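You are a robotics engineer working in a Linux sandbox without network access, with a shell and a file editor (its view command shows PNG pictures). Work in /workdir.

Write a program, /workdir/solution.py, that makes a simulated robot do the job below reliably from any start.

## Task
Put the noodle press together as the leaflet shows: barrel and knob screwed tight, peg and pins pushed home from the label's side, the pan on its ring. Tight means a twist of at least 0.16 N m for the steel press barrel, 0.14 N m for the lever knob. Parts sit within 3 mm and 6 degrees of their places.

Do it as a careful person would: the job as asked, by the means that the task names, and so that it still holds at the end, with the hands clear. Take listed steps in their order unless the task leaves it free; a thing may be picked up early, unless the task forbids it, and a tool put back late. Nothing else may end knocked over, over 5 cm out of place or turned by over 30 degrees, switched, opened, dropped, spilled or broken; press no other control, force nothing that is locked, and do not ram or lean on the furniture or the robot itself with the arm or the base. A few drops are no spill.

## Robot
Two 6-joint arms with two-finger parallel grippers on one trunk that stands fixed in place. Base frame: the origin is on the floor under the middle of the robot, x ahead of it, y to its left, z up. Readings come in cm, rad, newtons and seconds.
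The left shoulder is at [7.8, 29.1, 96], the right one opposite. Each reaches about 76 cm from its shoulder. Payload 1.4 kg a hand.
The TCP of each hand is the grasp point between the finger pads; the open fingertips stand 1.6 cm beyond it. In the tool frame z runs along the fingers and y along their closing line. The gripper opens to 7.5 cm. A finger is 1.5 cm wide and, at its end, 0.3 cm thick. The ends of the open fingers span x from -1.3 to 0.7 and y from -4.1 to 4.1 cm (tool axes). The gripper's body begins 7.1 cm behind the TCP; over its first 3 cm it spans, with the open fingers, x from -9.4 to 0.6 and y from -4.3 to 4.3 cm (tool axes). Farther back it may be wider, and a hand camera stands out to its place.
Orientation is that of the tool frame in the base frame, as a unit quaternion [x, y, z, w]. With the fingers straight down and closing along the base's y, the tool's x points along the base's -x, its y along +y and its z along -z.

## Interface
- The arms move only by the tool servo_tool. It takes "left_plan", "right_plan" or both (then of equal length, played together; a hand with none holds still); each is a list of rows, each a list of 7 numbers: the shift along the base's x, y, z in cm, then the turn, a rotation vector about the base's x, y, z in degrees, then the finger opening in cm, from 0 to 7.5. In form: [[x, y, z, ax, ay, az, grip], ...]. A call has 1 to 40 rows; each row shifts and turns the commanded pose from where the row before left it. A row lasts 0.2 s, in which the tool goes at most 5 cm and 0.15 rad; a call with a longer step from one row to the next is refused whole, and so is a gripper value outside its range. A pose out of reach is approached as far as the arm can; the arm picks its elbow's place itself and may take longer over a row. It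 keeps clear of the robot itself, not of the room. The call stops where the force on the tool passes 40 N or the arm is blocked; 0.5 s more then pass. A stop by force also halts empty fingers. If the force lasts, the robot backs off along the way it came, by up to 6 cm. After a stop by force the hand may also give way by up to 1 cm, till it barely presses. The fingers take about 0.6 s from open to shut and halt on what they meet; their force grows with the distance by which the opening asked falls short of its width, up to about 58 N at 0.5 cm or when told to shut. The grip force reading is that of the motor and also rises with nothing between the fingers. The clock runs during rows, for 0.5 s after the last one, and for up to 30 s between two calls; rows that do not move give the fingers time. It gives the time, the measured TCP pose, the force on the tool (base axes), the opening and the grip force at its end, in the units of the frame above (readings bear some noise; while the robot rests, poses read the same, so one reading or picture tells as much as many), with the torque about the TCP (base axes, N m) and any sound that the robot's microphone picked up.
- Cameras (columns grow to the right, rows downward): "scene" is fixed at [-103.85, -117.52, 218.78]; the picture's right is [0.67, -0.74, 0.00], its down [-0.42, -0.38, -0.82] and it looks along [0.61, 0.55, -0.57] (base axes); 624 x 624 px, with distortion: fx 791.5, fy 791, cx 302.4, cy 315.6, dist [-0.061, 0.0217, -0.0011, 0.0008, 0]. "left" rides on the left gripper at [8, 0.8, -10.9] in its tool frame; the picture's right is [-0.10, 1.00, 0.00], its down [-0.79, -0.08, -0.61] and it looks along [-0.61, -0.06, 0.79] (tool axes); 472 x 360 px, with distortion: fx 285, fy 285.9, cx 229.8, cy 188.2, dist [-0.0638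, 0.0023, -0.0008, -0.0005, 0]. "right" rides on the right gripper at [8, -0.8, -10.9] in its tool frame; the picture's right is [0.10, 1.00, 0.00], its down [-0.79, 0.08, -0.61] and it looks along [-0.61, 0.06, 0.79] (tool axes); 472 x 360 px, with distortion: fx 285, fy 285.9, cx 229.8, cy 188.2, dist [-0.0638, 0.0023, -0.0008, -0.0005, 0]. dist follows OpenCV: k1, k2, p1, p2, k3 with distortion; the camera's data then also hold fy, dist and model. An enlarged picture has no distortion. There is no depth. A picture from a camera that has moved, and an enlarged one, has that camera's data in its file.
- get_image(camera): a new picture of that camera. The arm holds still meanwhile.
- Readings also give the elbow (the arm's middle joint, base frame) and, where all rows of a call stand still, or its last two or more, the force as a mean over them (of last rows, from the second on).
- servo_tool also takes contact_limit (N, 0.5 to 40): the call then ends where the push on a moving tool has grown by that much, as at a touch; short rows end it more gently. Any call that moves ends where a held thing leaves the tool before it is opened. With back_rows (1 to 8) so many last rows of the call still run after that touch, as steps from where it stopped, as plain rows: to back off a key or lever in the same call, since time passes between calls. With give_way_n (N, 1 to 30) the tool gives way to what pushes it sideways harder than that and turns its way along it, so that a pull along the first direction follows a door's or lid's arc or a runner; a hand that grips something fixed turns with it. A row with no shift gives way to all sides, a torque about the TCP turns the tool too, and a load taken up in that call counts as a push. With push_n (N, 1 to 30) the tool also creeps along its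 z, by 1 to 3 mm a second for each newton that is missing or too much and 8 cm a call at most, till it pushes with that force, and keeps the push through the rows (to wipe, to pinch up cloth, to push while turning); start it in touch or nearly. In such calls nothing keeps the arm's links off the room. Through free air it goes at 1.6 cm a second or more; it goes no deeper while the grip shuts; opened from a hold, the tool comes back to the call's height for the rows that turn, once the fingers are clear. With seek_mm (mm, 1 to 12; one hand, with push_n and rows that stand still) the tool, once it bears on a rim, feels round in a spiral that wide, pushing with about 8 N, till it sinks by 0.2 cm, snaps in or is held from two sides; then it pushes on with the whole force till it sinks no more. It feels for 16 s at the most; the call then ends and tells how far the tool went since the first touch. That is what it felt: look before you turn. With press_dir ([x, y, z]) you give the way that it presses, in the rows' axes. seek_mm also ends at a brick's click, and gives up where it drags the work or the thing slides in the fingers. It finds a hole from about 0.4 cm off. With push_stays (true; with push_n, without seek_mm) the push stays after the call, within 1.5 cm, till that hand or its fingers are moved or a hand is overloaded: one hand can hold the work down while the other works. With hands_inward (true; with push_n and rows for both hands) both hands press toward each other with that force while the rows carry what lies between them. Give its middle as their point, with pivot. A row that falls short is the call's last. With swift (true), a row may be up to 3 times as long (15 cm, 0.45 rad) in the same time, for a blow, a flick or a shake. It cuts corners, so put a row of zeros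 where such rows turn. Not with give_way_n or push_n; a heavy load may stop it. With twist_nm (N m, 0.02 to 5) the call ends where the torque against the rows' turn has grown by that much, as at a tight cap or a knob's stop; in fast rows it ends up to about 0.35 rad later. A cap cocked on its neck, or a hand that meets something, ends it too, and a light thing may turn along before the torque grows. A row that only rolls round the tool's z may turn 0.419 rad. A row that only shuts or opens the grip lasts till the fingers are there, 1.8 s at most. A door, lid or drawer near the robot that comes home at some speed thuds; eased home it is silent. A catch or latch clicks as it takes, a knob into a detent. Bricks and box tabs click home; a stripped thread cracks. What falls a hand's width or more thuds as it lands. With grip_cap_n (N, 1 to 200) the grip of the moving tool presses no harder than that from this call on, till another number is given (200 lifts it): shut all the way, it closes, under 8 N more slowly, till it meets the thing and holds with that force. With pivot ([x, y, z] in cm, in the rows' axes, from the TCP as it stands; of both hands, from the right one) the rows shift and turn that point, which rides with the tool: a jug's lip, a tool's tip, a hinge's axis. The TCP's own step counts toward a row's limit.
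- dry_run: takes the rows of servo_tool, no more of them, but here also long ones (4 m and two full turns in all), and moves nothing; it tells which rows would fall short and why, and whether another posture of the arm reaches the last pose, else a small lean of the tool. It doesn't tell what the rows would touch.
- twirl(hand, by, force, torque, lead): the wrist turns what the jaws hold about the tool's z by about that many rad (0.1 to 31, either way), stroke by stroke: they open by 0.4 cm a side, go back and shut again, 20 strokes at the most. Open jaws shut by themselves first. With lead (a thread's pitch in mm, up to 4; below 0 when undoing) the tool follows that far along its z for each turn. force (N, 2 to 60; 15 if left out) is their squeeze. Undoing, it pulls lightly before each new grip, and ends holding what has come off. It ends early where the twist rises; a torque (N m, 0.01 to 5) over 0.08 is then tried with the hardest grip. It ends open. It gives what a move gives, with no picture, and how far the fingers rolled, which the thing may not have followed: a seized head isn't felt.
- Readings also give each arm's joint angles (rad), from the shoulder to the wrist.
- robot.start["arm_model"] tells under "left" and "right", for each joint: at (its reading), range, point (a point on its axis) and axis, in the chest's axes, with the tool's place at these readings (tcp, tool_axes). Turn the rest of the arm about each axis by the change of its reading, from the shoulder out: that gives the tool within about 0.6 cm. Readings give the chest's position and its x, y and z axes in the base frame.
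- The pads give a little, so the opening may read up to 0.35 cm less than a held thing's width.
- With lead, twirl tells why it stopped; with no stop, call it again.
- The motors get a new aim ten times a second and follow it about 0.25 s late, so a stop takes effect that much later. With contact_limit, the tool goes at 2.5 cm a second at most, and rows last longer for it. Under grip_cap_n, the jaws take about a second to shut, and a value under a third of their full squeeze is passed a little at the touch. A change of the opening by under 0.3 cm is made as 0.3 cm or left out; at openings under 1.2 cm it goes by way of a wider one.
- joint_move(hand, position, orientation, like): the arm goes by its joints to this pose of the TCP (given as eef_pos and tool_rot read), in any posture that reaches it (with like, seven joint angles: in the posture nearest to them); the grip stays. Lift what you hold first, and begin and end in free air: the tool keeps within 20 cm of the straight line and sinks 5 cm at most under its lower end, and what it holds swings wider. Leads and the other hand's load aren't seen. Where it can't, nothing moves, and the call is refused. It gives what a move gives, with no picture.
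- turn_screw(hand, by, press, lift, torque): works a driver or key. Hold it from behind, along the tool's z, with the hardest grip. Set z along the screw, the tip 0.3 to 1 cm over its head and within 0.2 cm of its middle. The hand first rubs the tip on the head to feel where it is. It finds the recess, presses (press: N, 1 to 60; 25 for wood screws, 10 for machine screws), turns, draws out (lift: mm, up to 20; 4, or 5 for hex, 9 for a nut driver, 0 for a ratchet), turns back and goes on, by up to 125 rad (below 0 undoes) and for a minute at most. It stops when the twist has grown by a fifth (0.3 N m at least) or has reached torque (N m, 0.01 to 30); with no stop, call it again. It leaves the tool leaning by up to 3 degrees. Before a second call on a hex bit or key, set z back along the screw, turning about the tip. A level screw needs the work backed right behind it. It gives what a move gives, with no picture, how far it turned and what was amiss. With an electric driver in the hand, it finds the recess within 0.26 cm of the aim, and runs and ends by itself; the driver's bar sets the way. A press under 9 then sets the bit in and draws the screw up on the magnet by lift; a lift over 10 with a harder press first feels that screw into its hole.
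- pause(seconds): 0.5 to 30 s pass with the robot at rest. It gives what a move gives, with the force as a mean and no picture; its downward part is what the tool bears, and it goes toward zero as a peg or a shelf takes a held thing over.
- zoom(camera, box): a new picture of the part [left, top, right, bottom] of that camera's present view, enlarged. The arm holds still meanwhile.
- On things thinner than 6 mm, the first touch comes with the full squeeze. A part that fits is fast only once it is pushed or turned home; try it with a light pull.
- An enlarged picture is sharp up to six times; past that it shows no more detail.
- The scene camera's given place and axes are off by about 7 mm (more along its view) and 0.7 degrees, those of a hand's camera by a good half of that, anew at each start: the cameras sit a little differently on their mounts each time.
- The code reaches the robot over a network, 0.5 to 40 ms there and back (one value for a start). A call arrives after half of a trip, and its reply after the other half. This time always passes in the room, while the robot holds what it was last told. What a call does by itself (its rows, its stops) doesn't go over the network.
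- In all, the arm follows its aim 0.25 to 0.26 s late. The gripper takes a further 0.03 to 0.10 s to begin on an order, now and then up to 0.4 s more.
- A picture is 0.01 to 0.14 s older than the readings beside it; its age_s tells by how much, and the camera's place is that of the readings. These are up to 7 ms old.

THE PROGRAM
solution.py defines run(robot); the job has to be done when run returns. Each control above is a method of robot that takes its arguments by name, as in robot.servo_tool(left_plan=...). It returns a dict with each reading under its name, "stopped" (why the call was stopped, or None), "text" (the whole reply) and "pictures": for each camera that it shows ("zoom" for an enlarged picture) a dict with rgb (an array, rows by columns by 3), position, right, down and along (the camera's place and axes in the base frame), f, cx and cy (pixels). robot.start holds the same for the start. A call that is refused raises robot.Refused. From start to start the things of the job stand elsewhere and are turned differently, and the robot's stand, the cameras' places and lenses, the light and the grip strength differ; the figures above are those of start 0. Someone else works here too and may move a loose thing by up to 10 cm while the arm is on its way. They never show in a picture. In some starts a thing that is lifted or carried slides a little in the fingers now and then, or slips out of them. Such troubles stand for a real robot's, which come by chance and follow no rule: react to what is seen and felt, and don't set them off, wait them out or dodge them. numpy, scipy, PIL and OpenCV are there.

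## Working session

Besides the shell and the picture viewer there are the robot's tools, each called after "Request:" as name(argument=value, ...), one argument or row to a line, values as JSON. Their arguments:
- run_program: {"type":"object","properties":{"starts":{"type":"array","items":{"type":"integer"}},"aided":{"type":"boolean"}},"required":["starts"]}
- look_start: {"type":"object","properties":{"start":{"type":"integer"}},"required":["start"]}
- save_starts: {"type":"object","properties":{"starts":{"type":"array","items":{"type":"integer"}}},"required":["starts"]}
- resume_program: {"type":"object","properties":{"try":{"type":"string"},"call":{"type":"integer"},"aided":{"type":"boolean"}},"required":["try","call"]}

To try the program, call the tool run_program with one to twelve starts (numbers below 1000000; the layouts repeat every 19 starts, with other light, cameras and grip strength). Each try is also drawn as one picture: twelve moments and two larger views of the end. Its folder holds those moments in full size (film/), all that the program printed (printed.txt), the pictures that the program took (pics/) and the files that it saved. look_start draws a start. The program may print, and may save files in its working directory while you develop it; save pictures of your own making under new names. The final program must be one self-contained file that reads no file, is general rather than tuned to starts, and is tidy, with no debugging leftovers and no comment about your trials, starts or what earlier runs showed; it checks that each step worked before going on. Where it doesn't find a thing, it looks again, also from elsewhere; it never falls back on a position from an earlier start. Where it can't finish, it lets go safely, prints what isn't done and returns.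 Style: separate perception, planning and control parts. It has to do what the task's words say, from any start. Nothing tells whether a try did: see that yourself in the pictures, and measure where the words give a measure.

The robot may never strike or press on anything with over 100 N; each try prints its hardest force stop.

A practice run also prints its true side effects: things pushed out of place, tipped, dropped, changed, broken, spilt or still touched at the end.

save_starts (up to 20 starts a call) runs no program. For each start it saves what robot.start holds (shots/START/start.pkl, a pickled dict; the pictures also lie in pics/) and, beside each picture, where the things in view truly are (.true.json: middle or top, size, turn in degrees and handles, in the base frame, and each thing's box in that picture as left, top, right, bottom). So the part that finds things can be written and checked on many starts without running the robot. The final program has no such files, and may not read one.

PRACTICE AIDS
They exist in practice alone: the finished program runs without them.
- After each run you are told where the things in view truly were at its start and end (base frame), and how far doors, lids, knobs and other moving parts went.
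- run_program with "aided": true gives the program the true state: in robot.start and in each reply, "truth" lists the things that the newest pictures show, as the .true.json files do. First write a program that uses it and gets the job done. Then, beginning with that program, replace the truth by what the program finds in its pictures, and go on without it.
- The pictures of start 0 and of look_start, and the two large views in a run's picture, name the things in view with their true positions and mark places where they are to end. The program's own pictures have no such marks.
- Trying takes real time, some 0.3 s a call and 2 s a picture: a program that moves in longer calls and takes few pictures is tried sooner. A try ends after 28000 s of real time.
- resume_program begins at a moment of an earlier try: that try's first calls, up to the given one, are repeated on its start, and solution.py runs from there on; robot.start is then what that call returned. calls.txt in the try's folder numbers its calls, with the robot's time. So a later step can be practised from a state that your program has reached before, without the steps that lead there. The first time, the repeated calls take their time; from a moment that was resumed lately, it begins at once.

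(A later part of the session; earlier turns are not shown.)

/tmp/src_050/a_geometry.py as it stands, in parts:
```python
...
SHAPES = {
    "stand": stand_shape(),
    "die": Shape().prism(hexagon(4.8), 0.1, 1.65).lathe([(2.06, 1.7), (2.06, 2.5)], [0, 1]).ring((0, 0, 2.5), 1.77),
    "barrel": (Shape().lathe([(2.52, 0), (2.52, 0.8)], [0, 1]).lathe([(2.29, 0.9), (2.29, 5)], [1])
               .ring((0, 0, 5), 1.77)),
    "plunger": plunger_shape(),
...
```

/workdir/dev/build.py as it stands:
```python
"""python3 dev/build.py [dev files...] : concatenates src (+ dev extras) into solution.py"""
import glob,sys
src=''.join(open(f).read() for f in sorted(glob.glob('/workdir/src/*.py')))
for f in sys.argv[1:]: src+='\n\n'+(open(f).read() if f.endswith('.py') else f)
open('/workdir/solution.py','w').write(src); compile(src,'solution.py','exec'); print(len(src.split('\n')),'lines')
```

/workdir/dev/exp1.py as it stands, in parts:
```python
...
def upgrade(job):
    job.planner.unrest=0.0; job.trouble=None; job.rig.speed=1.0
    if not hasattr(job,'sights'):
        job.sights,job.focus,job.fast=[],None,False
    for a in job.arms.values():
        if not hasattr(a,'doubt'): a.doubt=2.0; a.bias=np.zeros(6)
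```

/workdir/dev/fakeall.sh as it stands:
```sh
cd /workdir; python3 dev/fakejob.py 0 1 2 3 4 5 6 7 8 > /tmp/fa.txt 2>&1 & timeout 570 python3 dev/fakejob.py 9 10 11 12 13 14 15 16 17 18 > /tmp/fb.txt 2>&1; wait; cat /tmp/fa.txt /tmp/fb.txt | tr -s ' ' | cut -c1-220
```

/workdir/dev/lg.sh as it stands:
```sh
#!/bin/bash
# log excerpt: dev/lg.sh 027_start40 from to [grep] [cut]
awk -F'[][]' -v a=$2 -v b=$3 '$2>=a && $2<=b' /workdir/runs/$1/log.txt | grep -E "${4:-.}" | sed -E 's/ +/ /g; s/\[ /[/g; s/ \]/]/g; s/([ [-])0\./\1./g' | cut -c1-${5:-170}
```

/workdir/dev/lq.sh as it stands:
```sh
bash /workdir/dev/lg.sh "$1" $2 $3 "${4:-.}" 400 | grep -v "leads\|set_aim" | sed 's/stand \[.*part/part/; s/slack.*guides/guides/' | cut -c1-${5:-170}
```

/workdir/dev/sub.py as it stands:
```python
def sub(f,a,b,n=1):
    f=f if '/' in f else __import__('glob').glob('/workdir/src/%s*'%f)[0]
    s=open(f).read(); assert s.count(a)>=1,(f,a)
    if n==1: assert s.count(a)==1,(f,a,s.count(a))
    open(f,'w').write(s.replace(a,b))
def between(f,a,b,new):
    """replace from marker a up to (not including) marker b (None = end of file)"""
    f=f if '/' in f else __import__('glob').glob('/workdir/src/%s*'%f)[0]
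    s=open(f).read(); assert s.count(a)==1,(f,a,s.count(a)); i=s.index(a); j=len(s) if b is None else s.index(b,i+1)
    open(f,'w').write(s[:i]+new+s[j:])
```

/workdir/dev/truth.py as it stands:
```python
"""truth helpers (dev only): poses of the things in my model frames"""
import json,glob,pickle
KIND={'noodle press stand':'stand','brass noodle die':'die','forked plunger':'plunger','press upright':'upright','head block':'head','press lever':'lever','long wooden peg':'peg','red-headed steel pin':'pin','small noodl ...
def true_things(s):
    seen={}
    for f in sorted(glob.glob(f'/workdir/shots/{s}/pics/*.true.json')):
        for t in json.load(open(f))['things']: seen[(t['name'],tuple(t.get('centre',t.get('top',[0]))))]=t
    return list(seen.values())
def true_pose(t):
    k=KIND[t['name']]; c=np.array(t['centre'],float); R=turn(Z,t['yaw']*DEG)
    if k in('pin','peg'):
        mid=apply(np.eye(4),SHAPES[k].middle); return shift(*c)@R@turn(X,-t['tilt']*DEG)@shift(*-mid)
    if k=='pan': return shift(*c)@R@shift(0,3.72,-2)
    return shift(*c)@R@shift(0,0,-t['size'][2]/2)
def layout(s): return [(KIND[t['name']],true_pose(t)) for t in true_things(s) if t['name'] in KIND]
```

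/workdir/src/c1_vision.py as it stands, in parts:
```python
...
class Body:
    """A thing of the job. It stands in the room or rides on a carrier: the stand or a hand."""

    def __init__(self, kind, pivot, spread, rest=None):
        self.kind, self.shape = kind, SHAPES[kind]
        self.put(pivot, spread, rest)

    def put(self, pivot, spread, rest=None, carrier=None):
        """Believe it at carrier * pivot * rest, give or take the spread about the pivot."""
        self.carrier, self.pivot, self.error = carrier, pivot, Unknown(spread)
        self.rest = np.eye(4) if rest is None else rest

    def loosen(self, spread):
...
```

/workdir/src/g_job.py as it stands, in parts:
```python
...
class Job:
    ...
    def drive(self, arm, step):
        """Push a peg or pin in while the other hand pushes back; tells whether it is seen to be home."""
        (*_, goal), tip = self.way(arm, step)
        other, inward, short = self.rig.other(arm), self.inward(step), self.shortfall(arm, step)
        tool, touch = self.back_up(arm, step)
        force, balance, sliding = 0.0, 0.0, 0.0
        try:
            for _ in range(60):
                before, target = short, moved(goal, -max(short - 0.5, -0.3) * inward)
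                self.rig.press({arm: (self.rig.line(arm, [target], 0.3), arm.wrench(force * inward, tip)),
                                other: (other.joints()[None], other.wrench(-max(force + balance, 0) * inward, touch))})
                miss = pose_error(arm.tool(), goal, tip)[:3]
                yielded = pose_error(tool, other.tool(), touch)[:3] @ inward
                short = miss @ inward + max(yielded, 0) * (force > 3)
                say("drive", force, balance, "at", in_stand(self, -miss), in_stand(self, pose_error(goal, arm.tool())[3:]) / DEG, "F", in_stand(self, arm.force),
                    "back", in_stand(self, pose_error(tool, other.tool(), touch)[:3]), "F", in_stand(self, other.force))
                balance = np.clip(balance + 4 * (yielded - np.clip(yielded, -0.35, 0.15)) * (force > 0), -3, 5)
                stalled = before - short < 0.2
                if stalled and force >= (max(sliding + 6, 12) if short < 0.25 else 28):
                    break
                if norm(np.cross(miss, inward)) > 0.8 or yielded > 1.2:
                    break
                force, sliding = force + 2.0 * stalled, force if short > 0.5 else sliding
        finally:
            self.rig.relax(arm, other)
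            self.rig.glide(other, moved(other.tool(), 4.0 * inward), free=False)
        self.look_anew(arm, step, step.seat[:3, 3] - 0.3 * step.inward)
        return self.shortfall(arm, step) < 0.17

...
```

```bash
cd /workdir && cat > /tmp/e.py <<'EOF'
exec(open('/workdir/dev/sub.py').read())
sub('g_','''        force, balance, sliding = 0.0, 0.0, 0.0
''','''        body, force, balance = arm.held, 0.0, 0.0
''')
sub('g_','''force >= (max(sliding + 6, 12) if short < 0.25 else 28):''','''force >= (np.clip(1.6 * body.drag + 2, 12, 30) if short < 0.25 else 30):''')
sub('g_','''force, sliding = force + 2.0 * stalled, force if short > 0.5 else sliding''','''force, body.drag = force + 2.0 * stalled, force if short > 0.5 else body.drag''')
sub('c1','''    """A thing of the job. It stands in the room or rides on a carrier: the stand or a hand."""
''','''    """A thing of the job. It stands in the room or rides on a carrier: the stand or a hand.

    Its drag is the force (N) at which it has been felt to slide in its hole."""
''')
sub('c1','''        self.kind, self.shape = kind, SHAPES[kind]
''','''        self.kind, self.shape, self.drag = kind, SHAPES[kind], 0.0
''')
EOF
python3 /tmp/e.py; sed -i "s/^    for a in job.arms.values():\$/    for b in job.room.bodies: b.drag=getattr(b,'drag',0.0)\n    for a in job.arms.values():/" dev/exp1.py; tail -5 dev/exp1.py; python3 dev/build.py dev/hooks.py dev/exp1.py && bash dev/fakeall.sh 2>&1 | cut -c1-40 | head -22 | tr '\n' ';'
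```

```text
    if not hasattr(job,'sights'):
        job.sights,job.focus,job.fast=[],None,False
    for b in job.room.bodies: b.drag=getattr(b,'drag',0.0)
    for a in job.arms.values():
        if not hasattr(a,'doubt'): a.doubt=2.0; a.bias=np.zeros(6)
3298 lines
0 OK 19s calls 452 sim 892 upri leve peg;1 OK 20s calls 431 sim 868 leve | | | | ;2 OK 28s calls 488 sim 949 die upri leve;3 OK 23s calls 443 sim 873 die upri leve;4 OK 18s calls 434 sim 865 die | barr | ;5 OK 19s calls 394 sim 818 leve | | | | ;6 OK 20s calls 416 sim 832 die leve pin?;7 OK 19s calls 410 sim 860 leve | | | | ;8 OK 20s calls 440 sim 870 leve peg | | ;9 OK 20s calls 438 sim 886 knob upri | b;10 OK 21s calls 436 sim 860 upri leve? b;11 OK 24s calls 454 sim 934 die leve | b;12 OK 20s calls 411 sim 832 plun leve pe;13 OK 16s calls 390 sim 781 leve! peg | ;14 OK 20s calls 436 sim 905 upri upri le;15 OK 18s calls 404 sim 840 die | | | | ;16 OK 18s calls 411 sim 834 leve pin | |;17 OK 22s calls 446 sim 930 die leve | |;18 OK 18s calls 411 sim 831 leve | | | |;
```

Request:
run_program(
  starts=[140,141,142,143,145,146,147,148,149,150,151,154],
)

```text
start 140: the program ran to its end; ended at 2215 s after 1255 calls; force stops 0; side effects: none; picture: runs/051_start140/film.png
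truly, at the start (base frame, cm): noodle press stand middle [54.3, 26.0, 83.9], turned -91.0 degrees; brass noodle die middle [48.4, 45.5, 75.2], turned -9.0 degrees; forked plunger middle [38.1, 58.0, 79.0], turned 164.0 degrees; press upright middle [67.1, -22.0, 82.5], turned 57.0 degrees; press upright middle [29.6, -11.0, 82.5], turned 147.0 degrees; head block middle [73.2, -7.9, 74.9], turned -122.0 degrees; press lever middle [34.8, 23.2, 75.3], turned -128.0 degrees; long wooden peg middle [34.6, 6.2, 75.6], turned -76.0 degrees; red-headed steel pin middle [40.8, -24.2, 74.6], turned -149.0 degrees; red-headed steel pin middle [25.4, 5.2, 74.6], turned 16.0 degrees; small noodle pan middle [71.0, 60.3, 76.0], turned 163.0 degrees; steel press barrel middle [39.7, 42.1, 76.5], turned 150.0 degrees; lever knob middle [40.4, -16.3, 75.7], turned -119.0 degrees; pin rest middle [34.9, 1.1, 75.0], turned -76.0 degrees; slotted block middle [52.0, -2.0, 75.3], turned -90.0 degrees
truly, at the end (base frame, cm): noodle press stand middle [41.5, 23.1, 83.9], turned -157.0 degrees; brass noodle die middle [37.8, 21.5, 85.9], turned -37.0 degrees; forked plunger middle [37.8, 21.5, 90.0], turned -157.0 degrees; press upright middle [49.6, 28.5, 91.0], turned 24.0 degrees; press lever middle [38.6, 21.8, 93.8], turned -157.0 degrees; red-headed steel pin middle [37.9, 21.4, 93.8], turned -157.0 degrees; red-headed steel pin middle [50.0, 27.5, 93.8], turned -156.0 degrees; small noodle pan middle [36.4, 24.9, 77.6], turned -157.0 degrees; steel press barrel middle [37.8, 21.5, 89.0], turned -125.0 degrees; lever knob middle [27.1, 16.9, 95.8], turned -135.0 degrees
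END 1255 12

start 141: the program ran to its end; ended at 2555 s after 1532 calls; force stops 0; side effects: np pin is still touched; picture: runs/051_start141/film.png
truly, at the start (base frame, cm): noodle press stand middle [53.6, 27.6, 83.9], turned -64.0 degrees; brass noodle die middle [55.8, 51.9, 75.2], turned 43.0 degrees; forked plunger middle [30.3, 50.0, 79.0], turned 106.0 degrees; press upright middle [56.8, -14.8, 82.5], turned -55.0 degrees; press upright middle [39.6, -3.2, 82.5], turned -72.0 degrees; head block middle [70.3, -6.4, 74.9], turned -94.0 degrees; press lever middle [31.9, 32.7, 75.3], turned -111.0 degrees; long wooden peg middle [27.1, 11.2, 74.6], turned 22.0 degrees; red-headed steel pin middle [37.4, -11.4, 74.6], turned 77.0 degrees; red-headed steel pin middle [45.4, -12.7, 74.6], turned 23.0 degrees; small noodle pan middle [64.1, 70.0, 76.0], turned 15.0 degrees; steel press barrel middle [35.1, 60.7, 76.5], turned -120.0 degrees; lever knob middle [37.0, -18.4, 75.7], turned 77.0 degrees
truly, at the end (base frame, cm): noodle press stand middle [38.3, 23.9, 83.9], turned -138.0 degrees; brass noodle die middle [35.3, 21.2, 85.9], turned -17.0 degrees; forked plunger middle [35.3, 21.2, 90.0], turned 42.0 degrees; press upright middle [44.0, 31.6, 91.0], turned -137.0 degrees; press upright middle [46.5, 29.0, 91.0], turned 43.0 degrees; head block middle [70.3, -6.4, 74.9], turned -94.0 degrees; press lever middle [35.8, 21.6, 93.8], turned -137.0 degrees; long wooden peg middle [44.8, 30.8, 84.0], turned -137.0 degrees; red-headed steel pin middle [44.7, 30.8, 93.8], turned -137.0 degrees; red-headed steel pin middle [25.7, 60.5, 115.5], turned -169.0 degrees; small noodle pan middle [64.1, 70.0, 76.0], turned 15.0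 degrees; steel press barrel middle [35.3, 21.2, 89.0], turned -123.0 degrees; lever knob middle [37.0, -18.4, 75.7], turned 77.0 degrees
Stuck('no place for the pin')
END 1532 7

start 142: the program ran to its end; ended at 2198 s after 1259 calls; force stops 0; side effects: none; picture: runs/051_start142/film.png
truly, at the start (base frame, cm): noodle press stand middle [54.4, 28.2, 83.9], turned -91.0 degrees; brass noodle die middle [58.7, 52.4, 75.2], turned -169.0 degrees; forked plunger middle [41.3, 37.8, 79.0], turned -4.0 degrees; press upright middle [69.9, 16.9, 82.5], turned 119.0 degrees; press upright middle [68.6, 23.1, 82.5], turned -12.0 degrees; head block middle [53.1, -12.0, 74.9], turned 174.0 degrees; press lever middle [36.4, 55.6, 75.3], turned 81.0 degrees; long wooden peg middle [46.5, -14.6, 74.6], turned -12.0 degrees; red-headed steel pin middle [33.7, -14.1, 74.6], turned 108.0 degrees; red-headed steel pin middle [33.7, -5.1, 74.6], turned -165.0 degrees; small noodle pan middle [54.1, 71.3, 76.0], turned -75.0 degrees; steel press barrel middle [66.9, 55.2, 76.5], turned 18.0 degrees; lever knob middle [34.3, 20.0, 75.7], turned 87.0 degrees; pin rest middle [39.5, 0.0, 75.0], turned -90.0 degrees; slotted block middle [57.0, 3.0, 75.3], turned -90.0 degrees
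truly, at the end (base frame, cm): noodle press stand middle [40.6, 23.6, 83.9], turned -157.0 degrees; brass noodle die middle [36.9, 22.0, 85.9], turned -157.0 degrees; press upright middle [48.6, 28.9, 91.0], turned 23.0 degrees; press upright middle [50.0, 25.7, 91.0], turned 23.0 degrees; head block middle [49.3, 27.3, 98.4], turned 23.0 degrees; press lever middle [37.6, 22.4, 93.8], turned -157.0 degrees; long wooden peg middle [49.0, 28.0, 84.0], turned -157.0 degrees; red-headed steel pin middle [49.1, 27.9, 93.8], turned -157.0 degrees; small noodle pan middle [35.3, 25.5, 77.6], turned -157.0 degrees; steel press barrel middle [36.9, 22.0, 89.0], turned -12.0 degrees; lever knob middle [26.1, 17.6, 95.8], turned 38.0 degrees
END 1259 12

start 143: the program ran to its end; ended at 4794 s after 2399 calls; force stops 0; side effects: none; picture: runs/051_start143/film.png
truly, at the start (base frame, cm): noodle press stand middle [53.1, 27.5, 83.9], turned 90.0 degrees; brass noodle die middle [31.7, 48.5, 75.2], turned -51.0 degrees; forked plunger middle [63.6, 47.4, 79.0], turned 168.0 degrees; press upright middle [40.0, 9.2, 82.5], turned 103.0 degrees; press upright middle [54.6, -24.5, 82.5], turned 16.0 degrees; head block middle [63.7, -16.4, 74.9], turned -133.0 degrees; press lever middle [27.2, 18.1, 75.3], turned -90.0 degrees; long wooden peg middle [34.9, 4.3, 74.6], turned 93.0 degrees; red-headed steel pin middle [36.9, -7.7, 75.6], turned -83.0 degrees; red-headed steel pin middle [37.7, -20.0, 74.6], turned 109.0 degrees; small noodle pan middle [50.0, 58.2, 76.0], turned -89.0 degrees; steel press barrel middle [39.1, 32.8, 76.5], turned 110.0 degrees; lever knob middle [47.2, -16.0, 75.7], turned -63.0 degrees; pin rest middle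 [37.4, -7.7, 75.0], turned -83.0 degrees; slotted block middle [52.0, -2.0, 75.3], turned -90.0 degrees
truly, at the end (base frame, cm): noodle press stand middle [42.2, 22.1, 83.9], turned -158.0 degrees; brass noodle die middle [38.5, 20.6, 85.9], turned -98.0 degrees; forked plunger middle [38.5, 20.6, 90.0], turned -159.0 degrees; press upright middle [51.7, 24.1, 91.0], turned -158.0 degrees; press upright middle [50.3, 27.4, 91.0], turned 22.0 degrees; head block middle [51.0, 25.7, 98.4], turned -158.0 degrees; press lever middle [39.2, 20.9, 93.8], turned -158.0 degrees; long wooden peg middle [50.7, 26.4, 84.0], turned -158.0 degrees; red-headed steel pin middle [50.7, 26.4, 93.8], turned -156.0 degrees; red-headed steel pin middle [38.6, 20.5, 93.8], turned -158.0 degrees; small noodle pan middle [50.0, 58.2, 76.0], turned -89.0 degrees; steel press barrel middle [38.5, 20.6, 89.0], turned 157.0 degrees; lever knob middle [27.7, 16.2, 95.8], turned 89.0 degrees
Stuck("can't find the pin")
END 2399 10

start 145: the program ran to its end; ended at 2008 s after 1158 calls; force stops 0; side effects: none; picture: runs/051_start145/film.png
truly, at the start (base frame, cm): noodle press stand middle [50.5, 18.0, 83.9], turned -90.0 degrees; brass noodle die middle [28.8, 38.2, 75.2], turned -154.0 degrees; forked plunger middle [39.3, 27.8, 79.0], turned -13.0 degrees; press upright middle [63.7, -0.9, 82.5], turned -150.0 degrees; press upright middle [66.0, 14.2, 82.5], turned -99.0 degrees; head block middle [64.5, -24.5, 74.9], turned -14.0 degrees; press lever middle [30.3, 18.9, 75.3], turned -102.0 degrees; long wooden peg middle [39.0, 17.5, 74.6], turned -171.0 degrees; red-headed steel pin middle [44.7, -24.1, 74.6], turned -43.0 degrees; red-headed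 steel pin middle [27.1, -5.4, 74.6], turned -123.0 degrees; small noodle pan middle [53.7, 45.9, 76.0], turned -20.0 degrees; steel press barrel middle [38.9, 50.2, 76.5], turned 56.0 degrees; lever knob middle [26.4, -18.4, 75.7], turned 130.0 degrees; pin rest middle [34.5, -10.0, 75.0], turned -90.0 degrees; slotted block middle [52.0, -7.0, 75.3], turned -90.0 degrees
truly, at the end (base frame, cm): noodle press stand middle [41.0, 22.7, 83.9], turned -159.0 degrees; brass noodle die middle [37.3, 21.2, 85.9], turned -159.0 degrees; forked plunger middle [37.3, 21.2, 90.0], turned 22.0 degrees; press upright middle [49.2, 27.8, 91.0], turned -158.0 degrees; press upright middle [50.5, 24.5, 91.0], turned -159.0 degrees; head block middle [49.8, 26.2, 98.4], turned 21.0 degrees; press lever middle [38.0, 21.5, 93.8], turned -158.0 degrees; long wooden peg middle [49.6, 26.8, 84.0], turned -158.0 degrees; red-headed steel pin middle [49.6, 26.9, 93.8], turned -158.0 degrees; small noodle pan middle [36.0, 24.8, 77.6], turned -160.0 degrees
END 1158 12

start 146: the program ran to its end; ended at 2284 s after 1257 calls; force stops 0; side effects: none; picture: runs/051_start146/film.png
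truly, at the start (base frame, cm): noodle press stand middle [44.8, 19.9, 83.9], turned 90.0 degrees; brass noodle die middle [42.4, 45.4, 75.2], turned 114.0 degrees; forked plunger middle [59.3, 55.3, 79.0], turned -69.0 degrees; press upright middle [40.6, 0.2, 82.5], turned -169.0 degrees; press upright middle [61.9, 5.5, 82.5], turned 159.0 degrees; head block middle [53.7, -10.9, 74.9], turned -100.0 degrees; press lever middle [60.3, 29.8, 75.3], turned 88.0 degrees; long wooden peg middle [31.8, 16.5, 74.6], turned -8.0 degrees; red-headed steel pin middle [53.7, -21.6, 74.6], turned -141.0 degrees; red-headed steel pin middle [32.3, -17.5, 74.6], turned -10.0 degrees; small noodle pan middle [45.3, 57.2, 76.0], turned 89.0 degrees; steel press barrel middle [30.9, 52.8, 76.5], turned -25.0 degrees; lever knob middle [28.3, 2.9, 75.7], turned -84.0 degrees; pin rest middle [34.5, -5.0, 75.0], turned -90.0 degrees; slotted block middle [52.0, -2.0, 75.3], turned -90.0 degrees
truly, at the end (base frame, cm): noodle press stand middle [42.2, 23.1, 83.9], turned -157.0 degrees; brass noodle die middle [38.5, 21.5, 85.9], turned -157.0 degrees; forked plunger middle [38.5, 21.5, 90.0], turned -157.0 degrees; press upright middle [51.6, 25.2, 91.0], turned -157.0 degrees; press upright middle [50.1, 28.4, 91.0], turned -156.0 degrees; head block middle [50.9, 26.8, 98.4], turned -156.0 degrees; press lever middle [39.1, 21.8, 93.8], turned -157.0 degrees; long wooden peg middle [50.6, 27.5, 84.0], turned -156.0 degrees; red-headed steel pin middle [38.5, 21.4, 93.8], turned 22.0 degrees; red-headed steel pin middle [50.5, 27.4, 93.8], turned -157.0 degrees; small noodle pan middle [36.9, 25.0, 77.6], turned -157.0 degrees; steel press barrel middle [38.5, 21.5,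 89.0], turned 44.0 degrees
END 1257 12

start 147: the program ran to its end; ended at 2111 s after 1147 calls; force stops 0; side effects: none; picture: runs/051_start147/film.png
truly, at the start (base frame, cm): noodle press stand middle [48.1, 32.6, 83.9], turned 0.0 degrees; brass noodle die middle [35.3, 65.5, 75.2], turned -70.0 degrees; forked plunger middle [46.0, 57.3, 79.0], turned 173.0 degrees; press upright middle [43.0, 14.5, 82.5], turned -179.0 degrees; press upright middle [51.6, 19.3, 82.5], turned 9.0 degrees; head block middle [61.0, 12.1, 74.9], turned 9.0 degrees; press lever middle [50.0, 48.2, 75.3], turned 16.0 degrees; long wooden peg middle [31.7, 10.8, 74.6], turned -85.0 degrees; red-headed steel pin middle [46.5, -7.2, 74.6], turned -69.0 degrees; red-headed steel pin middle [46.0, -15.0, 74.6], turned 38.0 degrees; small noodle pan middle [50.2, 74.4, 76.0], turned 110.0 degrees; steel press barrel middle [30.8, 46.1, 76.5], turned 177.0 degrees; lever knob middle [65.1, -9.6, 75.7], turned 42.0 degrees; pin rest middle [29.5, 0.0, 75.0], turned -90.0 degrees; slotted block middle [47.0, 3.0, 75.3], turned -90.0 degrees
truly, at the end (base frame, cm): noodle press stand middle [40.8, 22.9, 83.9], turned -158.0 degrees; brass noodle die middle [37.1, 21.4, 85.9], turned -98.0 degrees; forked plunger middle [37.1, 21.4, 90.0], turned -158.0 degrees; press upright middle [50.3, 24.8, 91.0], turned -158.0 degrees; press upright middle [49.0, 28.2, 91.0], turned 22.0 degrees; head block middle [49.6, 26.5, 98.4], turned 22.0 degrees; press lever middle [37.8, 21.7, 93.8], turned -158.0 degrees; long wooden peg middle [49.4, 27.1, 84.0], turned -158.0 degrees; red-headed steel pin middle [49.4, 27.2, 93.8], turned -157.0 degrees; red-headed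 steel pin middle [37.2, 21.3, 93.8], turned -158.0 degrees; small noodle pan middle [35.6, 24.9, 77.6], turned -158.0 degrees; steel press barrel middle [37.1, 21.4, 89.0], turned -117.0 degrees
END 1147 12

start 148: the program ran to its end; ended at 2011 s after 1175 calls; force stops 0; side effects: none; picture: runs/051_start148/film.png
truly, at the start (base frame, cm): noodle press stand middle [52.1, 24.1, 83.9], turned 91.0 degrees; brass noodle die middle [30.9, 12.7, 75.2], turned -130.0 degrees; forked plunger middle [22.5, 40.3, 79.0], turned 56.0 degrees; press upright middle [34.2, -25.2, 82.5], turned -36.0 degrees; press upright middle [33.1, 4.2, 82.5], turned -46.0 degrees; head block middle [58.2, -15.7, 74.9], turned -16.0 degrees; press lever middle [38.7, 52.4, 75.3], turned 49.0 degrees; long wooden peg middle [35.8, -14.6, 74.6], turned -174.0 degrees; red-headed steel pin middle [22.6, 6.1, 74.6], turned 18.0 degrees; red-headed steel pin middle [41.3, -24.6, 74.6], turned 110.0 degrees; small noodle pan middle [60.1, 56.2, 76.0], turned 153.0 degrees; steel press barrel middle [32.3, 33.7, 76.5], turned -48.0 degrees; lever knob middle [56.4, -6.3, 75.7], turned -96.0 degrees; pin rest middle [29.5, -10.0, 75.0], turned -90.0 degrees; slotted block middle [47.0, -7.0, 75.3], turned -90.0 degrees
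truly, at the end (base frame, cm): noodle press stand middle [40.8, 23.1, 83.9], turned -156.0 degrees; brass noodle die middle [37.2, 21.5, 85.9], turned 83.0 degrees; forked plunger middle [37.2, 21.5, 90.0], turned 23.0 degrees; press upright middle [48.8, 28.5, 91.0], turned 24.0 degrees; press upright middle [50.3, 25.2, 91.0], turned 24.0 degrees; head block middle [49.5, 26.8, 98.4], turned -156.0 degrees; press lever middle [37.8, 21.9, 93.8], turned -157.0 degrees; red-headed steel pin middle [49.3, 27.5, 93.8], turned -156.0 degrees; red-headed steel pin middle [37.2, 21.4, 93.8], turned -157.0 degrees; small noodle pan middle [35.6, 25.0, 77.6], turned -156.0 degrees; steel press barrel middle [37.2, 21.5, 89.0], turned 4.0 degrees; lever knob middle [26.4, 17.0, 95.8], turned -84.0 degrees
END 1175 12

start 149: the program ran to its end; ended at 2027 s after 1163 calls; force stops 0; side effects: none; picture: runs/051_start149/film.png
truly, at the start (base frame, cm): noodle press stand middle [51.2, 23.5, 83.9], turned 40.0 degrees; brass noodle die middle [33.8, 50.8, 75.2], turned 117.0 degrees; forked plunger middle [27.9, 65.5, 79.0], turned -18.0 degrees; press upright middle [30.0, -20.6, 82.5], turned -173.0 degrees; press upright middle [48.9, -8.7, 82.5], turned -163.0 degrees; head block middle [49.6, -20.5, 74.9], turned -47.0 degrees; press lever middle [31.2, 24.8, 75.3], turned -92.0 degrees; long wooden peg middle [28.1, -8.2, 74.6], turned -176.0 degrees; red-headed steel pin middle [27.5, 18.6, 74.6], turned 1.0 degrees; red-headed steel pin middle [41.8, -14.4, 74.6], turned 13.0 degrees; small noodle pan middle [63.2, 60.3, 76.0], turned 48.0 degrees; steel press barrel middle [44.3, 44.6, 76.5], turned 78.0 degrees; lever knob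 middle [70.3, -6.9, 75.7], turned 176.0 degrees; pin rest middle [34.5, -5.0, 75.0], turned -90.0 degrees; slotted block middle [52.0, -2.0, 75.3], turned -90.0 degrees
truly, at the end (base frame, cm): noodle press stand middle [40.8, 23.4, 83.9], turned -156.0 degrees; brass noodle die middle [37.1, 21.7, 85.9], turned 24.0 degrees; press upright middle [48.7, 28.9, 91.0], turned -156.0 degrees; press upright middle [50.2, 25.6, 91.0], turned -156.0 degrees; press lever middle [37.8, 22.0, 93.8], turned -156.0 degrees; long wooden peg middle [49.1, 27.9, 84.0], turned -156.0 degrees; red-headed steel pin middle [49.1, 27.9, 93.8], turned -155.0 degrees; small noodle pan middle [35.5, 25.2, 77.6], turned -155.0 degrees; steel press barrel middle [37.1, 21.7, 89.0], turned 132.0 degrees; lever knob middle [26.4, 17.0, 95.8], turned -142.0 degrees
END 1163 12

start 150: the program ran to its end; ended at 2144 s after 1171 calls; force stops 0; side effects: none; picture: runs/051_start150/film.png
truly, at the start (base frame, cm): noodle press stand middle [51.9, 7.3, 83.9], turned -105.0 degrees; brass noodle die middle [29.3, 29.5, 75.2], turned -165.0 degrees; forked plunger middle [31.4, 36.9, 79.0], turned -175.0 degrees; press upright middle [28.5, -13.1, 82.5], turned 62.0 degrees; press upright middle [51.6, -31.0, 82.5], turned -9.0 degrees; head block middle [68.3, -23.8, 74.9], turned -154.0 degrees; press lever middle [32.8, 8.3, 75.3], turned -111.0 degrees; long wooden peg middle [27.2, -21.8, 74.6], turned -31.0 degrees; red-headed steel pin middle [65.7, -14.0, 74.6], turned -41.0 degrees; red-headed steel pin middle [58.7, -34.0, 74.6], turned 132.0 degrees; small noodle pan middle [61.9, 44.1, 76.0], turned 33.0 degrees; steel press barrel middle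 [38.5, 40.5, 76.5], turned 74.0 degrees; lever knob middle [38.1, -37.5, 75.7], turned 179.0 degrees; pin rest middle [34.5, -20.0, 75.0], turned -90.0 degrees; slotted block middle [52.0, -17.0, 75.3], turned -90.0 degrees
truly, at the end (base frame, cm): noodle press stand middle [41.2, 23.3, 83.9], turned -158.0 degrees; brass noodle die middle [37.5, 21.7, 85.9], turned 142.0 degrees; forked plunger middle [37.5, 21.7, 90.0], turned -159.0 degrees; press upright middle [50.7, 25.2, 91.0], turned -158.0 degrees; press upright middle [49.3, 28.5, 91.0], turned 22.0 degrees; head block middle [50.0, 26.8, 98.4], turned -158.0 degrees; press lever middle [38.2, 22.0, 93.8], turned -158.0 degrees; long wooden peg middle [49.8, 27.5, 84.0], turned -158.0 degrees; red-headed steel pin middle [37.6, 21.6, 93.8], turned -158.0 degrees; red-headed steel pin middle [49.7, 27.6, 93.8], turned -157.0 degrees; small noodle pan middle [36.0, 25.1, 77.6], turned -158.0 degrees; steel press barrel middle [37.5, 21.7, 89.0], turned -174.0 degrees; lever knob middle [26.6, 17.4, 95.8], turned -172.0 degrees; pin rest middle [34.5, -20.0, 75.0], turned -90.0 degrees
END 1171 12

start 151: the program ran to its end; ended at 1980 s after 1156 calls; force stops 0; side effects: none; picture: runs/051_start151/film.png
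truly, at the start (base frame, cm): noodle press stand middle [51.6, 12.3, 83.9], turned -13.0 degrees; brass noodle die middle [39.3, 37.1, 75.2], turned 67.0 degrees; forked plunger middle [28.7, 44.2, 79.0], turned -57.0 degrees; press upright middle [41.8, -13.8, 82.5], turned -167.0 degrees; press upright middle [51.2, -15.3, 82.5], turned -159.0 degrees; head block middle [73.2, -9.9, 74.9], turned -104.0 degrees; press lever middle [30.5, 22.1, 75.3], turned -80.0 degrees; long wooden peg middle [27.3, -19.0, 74.6], turned 151.0 degrees; red-headed steel pin middle [60.4, -21.7, 74.6], turned 112.0 degrees; red-headed steel pin middle [36.4, -26.9, 74.6], turned 112.0 degrees; small noodle pan middle [54.9, 54.5, 76.0], turned -114.0 degrees; steel press barrel middle [35.7, 47.9, 76.5], turned 6.0 degrees; lever knob middle [28.4, -5.4, 75.7], turned -80.0 degrees; pin rest middle [34.5, -10.0, 75.0], turned -90.0 degrees; slotted block middle [52.0, -7.0, 75.3], turned -90.0 degrees
truly, at the end (base frame, cm): noodle press stand middle [41.0, 22.8, 83.9], turned -159.0 degrees; brass noodle die middle [37.3, 21.3, 85.9], turned -39.0 degrees; forked plunger middle [37.3, 21.4, 90.0], turned -160.0 degrees; press upright middle [50.5, 24.5, 91.0], turned -159.0 degrees; press upright middle [49.3, 27.8, 91.0], turned -159.0 degrees; head block middle [49.9, 26.2, 98.4], turned -159.0 degrees; press lever middle [37.9, 21.6, 93.8], turned -159.0 degrees; red-headed steel pin middle [37.3, 21.2, 93.8], turned -159.0 degrees; red-headed steel pin middle [49.6, 26.8, 93.8], turned -158.0 degrees; small noodle pan middle [35.9, 24.8, 77.6], turned -159.0 degrees; steel press barrel middle [37.3, 21.3, 89.0], turned 49.0 degrees; lever knob middle [26.3, 17.2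, 95.8], turned 139.0 degrees
END 1156 12

start 154: the program ran to its end; ended at 2145 s after 1207 calls; force stops 0; side effects: none; picture: runs/051_start154/film.png
truly, at the start (base frame, cm): noodle press stand middle [55.0, 10.3, 83.9], turned 77.0 degrees; brass noodle die middle [32.2, 25.0, 75.2], turned 68.0 degrees; forked plunger middle [30.9, 52.9, 79.0], turned 44.0 degrees; press upright middle [32.6, 5.9, 82.5], turned -73.0 degrees; press upright middle [46.2, -36.0, 82.5], turned 36.0 degrees; head block middle [61.0, -27.3, 74.9], turned -173.0 degrees; press lever middle [25.9, 15.4, 75.3], turned -88.0 degrees; long wooden peg middle [41.1, -16.1, 74.6], turned -170.0 degrees; red-headed steel pin middle [32.6, -17.0, 75.6], turned -72.0 degrees; red-headed steel pin middle [50.1, -24.4, 74.6], turned -1.0 degrees; small noodle pan middle [51.7, 45.6, 76.0], turned -160.0 degrees; steel press barrel middle [33.2, 42.6, 76.5], turned -13.0 degrees; lever knob middle [61.9, -13.1, 75.7], turned 88.0 degrees; pin rest middle [33.1, -16.8, 75.0], turned -72.0 degrees; slotted block middle [52.0, -12.0, 75.3], turned -90.0 degrees
truly, at the end (base frame, cm): noodle press stand middle [41.0, 22.2, 83.9], turned -156.0 degrees; brass noodle die middle [37.4, 20.6, 85.9], turned -36.0 degrees; forked plunger middle [37.4, 20.6, 90.0], turned 23.0 degrees; press upright middle [50.4, 24.4, 91.0], turned 24.0 degrees; press upright middle [49.0, 27.7, 91.0], turned 24.0 degrees; head block middle [49.7, 26.1, 98.4], turned -156.0 degrees; press lever middle [38.0, 20.9, 93.8], turned -156.0 degrees; long wooden peg middle [49.4, 26.7, 84.0], turned -156.0 degrees; red-headed steel pin middle [37.4, 20.5, 93.8], turned -156.0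 degrees; red-headed steel pin middle [49.4, 26.8, 93.8], turned -155.0 degrees; small noodle pan middle [35.7, 24.0, 77.6], turned -156.0 degrees; steel press barrel middle [37.4, 20.6, 89.0], turned 84.0 degrees; lever knob middle [26.7, 15.8, 95.8], turned -180.0 degrees
END 1207 12
```

```bash
cd /workdir && cp -r src /tmp/src_051; grep -E "CHECKPOINT knob" -A16 runs/051_start143/log.txt | grep -v set_aim | sed -e 's/stand \[[^]]*\]//; s/slack \[[^]]*\]//' | tr -s ' ' | cut -c1-170;  grep -E "CHECKPOINT|TROUBLE|GIVEN|inserted (pivot|fork)" runs/051_start141/log.txt | cut -c1-120 | tail -n +9 | head -50
```

```text
[1121] CHECKPOINT knob real 2689 s
[1128] leads [1.65, 1.64, 1.65]
[1128] measure [(0.67, 740), (0.74, 456), (0.64, 259)] part [-0.03 0.01 -0.03 0.02 0. -0.02] guides [-0. 0.02 0.03]
[1128] inspect fork pin 0.64 [-0.03 0.01 -0.03] [ 1.02 0. -1.1 ]
[1128] CHECKPOINT fork pin again12 real 2697 s
[1135] leads [1.67, 1.67, 1.67]
[1135] measure [(0.68, 603), (0.66, 556), (0.76, 242)] part [ 0.11 -0.4 -0.03 -0.02 -0. -0.01] guides [ 0.05 -0.01 0. ]
[1135] inspect pivot pin 0.76 [ 0.11 -0.4 -0.03] [-1.09 -0. -0.61]
[1138] leads [1.78, 1.78, 1.79]
[1138] measure [(0.68, 811), (0.67, 771), (0.77, 329)] part [ 0.11 -0.42 -0.01 -0.01 -0. -0.01] guides [ 0.05 -0.02 -0. ]
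[1138] inspect pivot pin 0.77 [ 0.11 -0.42 -0.01] [-0.38 -0. -0.71]
[1138] TROUBLE the pivot pin is off its seat
[1146] leads [1.69, 1.69, 1.69]
[1146] measure [(0.66, 563), (0.71, 540), (0.75, 253)] part [ 0.01 0.02 -0. 0.03 -0. 0.01] guides [0.07 0.04 0.01]
[1146] inspect pivot pin 0.75 [ 0.11 -0.38 -0.03] [ 0.42 -0. -0.29]
[1149] leads [1.82, 1.82, 1.83]
[610] CHECKPOINT second upright real 1224 s
[693] CHECKPOINT peg real 1380 s
[755] CHECKPOINT lever real 1476 s
[855] TROUBLE stopped in row 2 (left hand): the arm was blocked (arm near the other arm); the commanded pose is now the 
[861] TROUBLE the left arm has not arrived
[864] TROUBLE the left arm has not arrived
[867] TROUBLE stopped in row 1 (left hand): the held thing left the tool; the commanded pose is now the measured one
[1000] GIVEN UP ['pin']
[1131] inserted pivot pin False False short by 5.32
[1180] inserted pivot pin False False short by 5.55
[1212] inserted pivot pin False False short by 5.52
[1258] inserted pivot pin False False short by 5.52
[1376] inserted pivot pin False False short by 5.63
[1495] inserted pivot pin False False short by 5.57
[1508] TROUBLE stopped in row 19 (left hand): the arm was blocked; the commanded pose is now the measured one
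[1521] TROUBLE no place for the pin
[1522] TROUBLE no place for the pin
[1523] TROUBLE no place for the pin
[1524] TROUBLE no place for the pin
[1525] TROUBLE no place for the pin
[1526] TROUBLE no place for the pin
[1527] TROUBLE no place for the pin
[1528] TROUBLE no place for the pin
[1529] TROUBLE no place for the pin
```

```bash
cd /workdir && bash dev/lq.sh 051_start143 1149 1250 | grep -vE "feel|set_aim" | cut -c1-170 | head -40; echo; bash dev/lq.sh 051_start141 755 905 | grep -vE "feel|set_aim|paint" | cut -c1-200 | head -60
```

```text
[1149] measure [(0.66, 804), (0.72, 832), (0.76, 382)] part [.01 -.04 -.02 .03 -. .01] guides [.07 -.02 .03]
[1149] inspect pivot pin .76 [.12 -.44 -.04] [.42 -. -.23]
[1152] closing False [-.05 .09 -.04]
[1153] grip pin left 1.48 [-.05 .11 -.06 . -. -.]
[1156] backer [(0.66, 136), (0.0, 0), (0.0, 0), (0.0, 0), (0.6, 216), (0.76, 80), (0.0, 0), (0.82, 63), (0.0, 0), (0.7, 142), (0.0, 0)] [-.13 -.06 -.08 . -. .] [.74 -.64 
[1158] drive .0 .0 at [-.01 -.2 .06] [.28 -.46 .28] F [-5.82 -5.11 -.58] back [-.09 .32 .07] F [11.33 4.25 2.67]
[1159] drive 2.0 .0 at [.02 .09 .04] [.09 -.42 .29] F [-5.03 -5.56 -.58] back [.06 -.02 .06] F [11.16 4.86 1.67]
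[1160] drive 2.0 .0 at [.02 .09 .02] [.1 -.44 .27] F [-2.62 -5.29 1.12] back [.06 -.03 .06] F [11.25 4.83 2.67]
[1161] drive 4.0 .0 at [.07 .28 .04] [.13 -.44 .14] F [-4.95 -6.14 -.38] back [.13 -.18 .08] F [10.34 5.98 2.47]
[1162] drive 6.0 .0 at [.12 .32 .06] [.17 -.2 -.07] F [-3.86 -7.37 -.17] back [.22 -.34 .12] F [8.15 6.72 1.77]
[1163] drive 8.0 .0 at [.14 .39 .1] [.22 -.07 -.18] F [2.49 -8.83 -3.38] back [.28 -.44 .13] F [10.91 9.55 1.76]
[1164] drive 10.0 -.37 at [.11 .35 .06] [.22 -.5 -.12] F [8.25 -6.86 -1.] back [.31 -.51 .13] F [9.96 9.64 2.56]
[1165] drive 12.0 -1.01 at [.15 .39 .12] [.26 -.51 -.22] F [-5.44 -10.28 .94] back [.34 -.57 .14] F [8.79 11.45 2.36]
[1173] measure [(0.67, 518), (0.76, 449), (0.45, 132)] part [-.48 .01 -.11 -.01 .2 .01] guides [.07 .12 .01]
[1173] inserted pivot pin True False short by .32
[1177] backer [(0.67, 118), (0.0, 0), (0.0, 0), (0.0, 0), (0.67, 215), (0.85, 79), (0.0, 0), (0.82, 56), (0.0, 0), (0.69, 133), (0.0, 0)] [-.11 .05 .02 .01 -. .] [.74 -.6
[1180] drive .0 .0 at [.04 -.12 .12] [.4 -.46 .49] F [-.22 -3.51 -2.19] back [-.02 .22 .08] F [9.81 2.5 2.77]
[1181] drive 2.0 .0 at [.1 -.1 .01] [.02 -.69 .44] F [8.2 -4.22 -.91] back [.28 -.2 .09] F [11.81 5.34 1.96]
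[1182] drive 4.0 .0 at [.13 -.03 .03] [.01 -.65 .31] F [5.92 -6.71 .4] back [.34 -.27 .08] F [11.57 6.54 2.26]
[1183] drive 6.0 .0 at [.16 .02 .01] [.09 -.79 .35] F [7.63 -8.55 -.] back [.4 -.38 .13] F [9.55 7.41 1.96]
[1184] drive 8.0 -.13 at [.17 .07 .06] [.18 -.76 .26] F [7.54 -10.25 -.6] back [.44 -.47 .15] F [3.27 6.76 1.68]
[1185] drive 10.0 -.6 at [.23 .14 .07] [.2 -.81 .15] F [7.73 -11.32 -.7] back [.48 -.54 .15] F [9.55 9.92 3.06]
[1186] drive 12.0 -1.34 at [.25 .2 .13] [.31 -.85 .11] F [5.92 -13.48 -2.19] back [.52 -.6 .16] F [10.8 11.56 2.35]
[1194] measure [(0.66, 486), (0.71, 413), (0.59, 82)] part [-1.23 -.06 -.76 . -.08 .] guides [.05 .15 .03]
[1194] inserted pivot pin True False short by 1.69
[1197] backer [(0.67, 115), (0.0, 0), (0.0, 0), (0.0, 0), (0.69, 215), (0.84, 79), (0.0, 0), (0.83, 56), (0.0, 0), (0.66, 133), (0.0, 0)] [-.06 .02 .05 .01 -. -.] [.74 -.
[1199] drive .0 .0 at [-.06 -1.67 -1.09] [-2.18 -.3 .16] F [1.88 .06 .3] back [.02 .29 .05] F [10.45 2.22 2.6]
[1207] measure [(0.68, 465), (0.77, 529), (0.57, 121)] part [-.35 .02 -.17 -.01 -.02 .] guides [.03 .11 .03]
[1207] inserted pivot pin True False short by 2.02
[1211] backer [(0.67, 117), (0.0, 0), (0.0, 0), (0.0, 0), (0.66, 216), (0.84, 82), (0.0, 0), (0.83, 64), (0.0, 0), (0.68, 140), (0.0, 0)] [-.1 -.02 .05 . . -.] [.74 -.64 
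[1213] drive .0 .0 at [.08 -2. -1.24] [-2.97 -.06 -.12] F [-5.39 .4 -2.3] back [-.01 .3 .14] F [11.3 2.36 1.7]
[1221] measure [(0.68, 444), (0.72, 411), (0.67, 107)] part [.06 .01 -.15 -. -.01 .] guides [.04 .08 .02]
[1221] inserted pivot pin True False short by 2.05
[1224] backer [(0.68, 122), (0.0, 0), (0.0, 0), (0.0, 0), (0.65, 215), (0.83, 79), (0.0, 0), (0.82, 69), (0.0, 0), (0.67, 135), (0.0, 0)] [-.07 .04 .14 .01 . .] [.74 -.64
[1226] drive .0 .0 at [.13 -2.09 -1.16] [-2.85 -.51 -.11] F [3.49 1.74 -1.3] back [-.04 .33 .11] F [6.28 1.62 2.9]
[1234] measure [(0.69, 493), (0.74, 545), (0.55, 140)] part [.34 .02 -.27 -. .01 .] guides [.05 .04 .01]
[1234] inserted pivot pin True False short by 2.05
[1237] backer [(0.65, 137), (0.0, 0), (0.0, 0), (0.0, 0), (0.54, 216), (0.77, 81), (0.0, 0), (0.81, 63), (0.0, 0), (0.66, 144), (0.0, 0)] [-.13 -.03 .07 . . .] [.74 -.64 
[1239] drive .0 .0 at [.08 -1.98 -.7] [-1.95 -.6 .17] F [-.96 -.45 .4] back [-.06 .28 .18] F [10.46 2.2 1.78]
[1240] drive 2.0 .0 at [.11 -1.84 -.6] [-1.64 -.59 .2] F [-6.38 -4.85 -.28] back [.14 -.17 .14] F [10.16 5.5 2.57]

[755] measure [(0.72, 510), (0.68, 545), (0.79, 906)] part [.01 -.04 -.13 -.01 . .01] guides [.03 -.05 -.]
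[755] inspect lever .79 [.01 -.11 .01] [-.53 .06 .36]
[755] CHECKPOINT lever real 1476 s
[755] relay pin left [42.19 57.37 -2.38] 4.57 .0
[759] refind pin .64 105 [.13 -.35 -.07 .01]
[765] closing False [-.11 .06 -.12]
[766] grip pin left 1.46 [-.09 .08 -.13 -.01 .01 -.01]
[770] hold pin .63 .53 [-.21 -.02 .28 .01 -.03 .02] down [.42 -. .91]
[776] refind pin .46 105 [.35 -.41 -.05 .02]
[776] refind pin .45 105 [.36 -.42 -.04 .02]
[776] refind pin .46 105 [.36 -.42 -.04 .02]
[776] fetch pivot pin left 2.5 [. .64 -.77] eye 79
[778] refind pin .54 94 [-.19 .12 -.02 -.02]
[778] refind pin .54 94 [-.19 .12 -.02 -.02]
[778] refind pin .54 94 [-.19 .12 -.02 -.02]
[784] closing False [.02 .15 .09]
[785] grip pin left 1.46 [.04 .11 .09 -. -. -.01]
[786] line up pivot pin .71
[792] SLID pin .46 1.22 [-.51 -.05 1.07 .01 .08 -.01] down [-.32 .87 .38]
[792] line up pivot pin .66
[800] SLID pin .53 .7 [.2 .03 -.46 -.01 .03 .] down [-.27 .87 .42]
[800] measure [(0.61, 552), (0.69, 667), (0.6, 384)] part [-.15 -.02 .32 . -.03 -.] guides [-.01 .03 .]
[806] measure [(0.61, 1148), (0.63, 1631), (0.59, 836)] part [.03 -.02 .01 . -. -.] guides [-.01 .03 .03]
[806] miss [-.03 .01 -.03] [.18 -.04 .01] line [.4 .92 -.] 1 .65
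[813] stirred .51 [.09 -5.09 -.11]
[817] measure [(0.63, 552), (0.64, 1171), (0.62, 460)] part [.08 .01 -.16 -. .02 .] guides [.06 .12 .04]
[817] seen .43 [.23 -. -.02]
[820] backer [(0.69, 107), (0.0, 0), (0.0, 0), (0.0, 0), (0.64, 357), (0.54, 126), (0.0, 0), (0.86, 31)] [-.29 -.11 -.05 -.01 -.01 .] [.84 -.5 .22 -.26 . .97 -.48 -.87 -.
[822] drive .0 .0 at [-.13 -5. .13] [.3 -.02 .33] F [1.37 -3.58 3.89] back [-.07 .32 .09] F [12.91 4.16 2.49]
[823] drive 2.0 .0 at [-.21 -4.97 .09] [.35 -.08 .67] F [2.26 -6.96 4.18] back [.08 -.18 .13] F [8.75 4.55 1.89]
[824] drive 4.0 .0 at [-.24 -4.84 .1] [.4 .14 .56] F [-.28 -7.12 2.38] back [.11 -.29 .19] F [2.97 3.33 .7]
[825] drive 6.0 .0 at [-.18 -4.73 .05] [-.22 .51 .39] F [-2.9 -8.75 -2.62] back [.18 -.39 .15] F [10.88 8.22 1.1]
[826] drive 8.0 -.15 at [-.12 -4.38 .08] [-.39 .45 .22] F [-3.89 -9.32 -2.11] back [.2 -.5 .19] F [11.39 10.27 1.9]
[827] drive 8.0 -.74 at [-.16 -4.06 .12] [.03 .21 .18] F [-.87 -8.82 2.28] back [.19 -.47 .19] F [7.56 8.81 .81]
[828] drive 8.0 -1.2 at [-.17 -3.72 .09] [.1 .17 .16] F [.5 -10.78 3.87] back [.16 -.43 .18] F [4.29 7.65 1.81]
[829] drive 8.0 -1.54 at [-.18 -3.68 .04] [-.16 .32 .38] F [-4.07 -12.7 -2.32] back [.16 -.41 .17] F [6.74 7.84 2.31]
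[830] drive 10.0 -1.79 at [-.18 -3.63 .05] [-.27 .49 .53] F [-4.25 -13.17 -.62] back [.18 -.5 .19] F [3.6 7.82 2.21]
[831] drive 12.0 -2.38 at [-.16 -3.57 .12] [-.01 .34 .48] F [4.25 -15.64 .36] back [.21 -.56 .21] F [1.97 9.66 1.22]
[832] drive 14.0 -3.0 at [-.13 -3.51 .12] [.05 .26 .43] F [3.87 -17.1 -.45] back [.25 -.63 .21] F [-.09 10.17 1.82]
[833] drive 16.0 -3.0 at [-.13 -3.36 .12] [.2 .07 .21] F [4.44 -17.55 1.35] back [.28 -.72 .25] F [-1.65 10.59 1.03]
[834] drive 18.0 -3.0 at [-.12 -3.07 .15] [.2 .37 -.08] F [.37 -20.43 2.65] back [.32 -.83 .27] F [-5.34 11.87 .54]
[835] drive 18.0 -3.0 at [.03 -2.65 .08] [. .55 -.49] F [-6.21 -19.6 -3.23] back [.35 -.83 .27] F [2.68 14.34 .53]
[836] drive 18.0 -3.0 at [-.05 -2.57 .07] [-.13 .33 .31] F [-6.25 -20.77 -2.94] back [.33 -.83 .27] F [-6.24 12.02 1.44]
[837] drive 20.0 -3.0 at [.14 -1.52 .17] [.37 -.2 -.5] F [.72 -15.29 -.14] back [.46 -.95 .27] F [2.36 16.74 2.03]
[838] drive 20.0 -3.0 at [.08 -1.13 .14] [.41 .04 -.53] F [-.74 -23.44 2.85] back [.45 -.89 .25] F [4.12 16.02 1.63]
[839] drive 20.0 -3.0 at [.06 -.73 .06] [.23 .09 .15] F [-8.44 -19.23 -3.43] back [.49 -.92 .25] F [9.06 17.04 2.02]
[840] drive 20.0 -3.0 at [.17 .42 .12] [.75 -.73 -.26] F [-2.01 -15.36 -1.83] back [.57 -.97 .27] F [9.19 17.64 1.92]
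[841] drive 20.0 -3.0 at [.15 .41 .13] [.68 -.57 -.28] F [-4. -15.75 .77] back [.56 -.95 .25] F [10.19 17.45 2.12]
[842] drive 22.0 -3.0 at [.2 .46 .13] [.74 -.53 -.46] F [-3.02 -17.87 1.46] back [.59 -1.06 .28] F [4.31 18.64 1.34]
[843] drive 24.0 -3.0 at [.25 .51 .11] [.78 -.51 -.57] F [-9.37 -19.39 -5.63] back [.61 -1.18 .26] F [-1.12 16.95 1.94]
[844] drive 26.0 -3.0 at [.3 .55 .1] [.75 -.51 -.72] F [-9.71 -21.31 -4.53] back [.64 -1.26 .27] F [-2.22 19.02 2.15]
[845] drive 28.0 -3.0 at [.35 .62 .1] [.79 -.52 -.9] F [-7.97 -22.34 -4.04] back [.68 -1.36 .28] F [3.85 23.36 1.65]
[846] !! ['right hand out of reach, approached as far as the arm can: row 1 (row 1: the arm would meet the other arm; short by 1.1 cm and .017 rad)'] None
[848] drive 30.0 -3.0 at [.38 .65 .09] [.79 -.52 -.93] F [-8.52 -23.94 -5.94] back [.68 -1.36 .27] F [5.11 22.74 2.44]
[853] !! ['right hand out of reach, approached as far as the arm can: row 2 (row 2: the arm would meet the other arm; short by .5 cm and .0 rad)'] None
[855] !! [] stopped in row 2 (left hand): the arm was blocked (arm near the other arm); the commanded pose is now the measured one
[855] TROUBLE stopped in row 2 (left hand): the arm was blocked (arm near the other arm); the commanded pose is now the measured one
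[859] search ['stand'] 3
[861] TROUBLE the left arm has not arrived
[862] search ['stand'] 3
```

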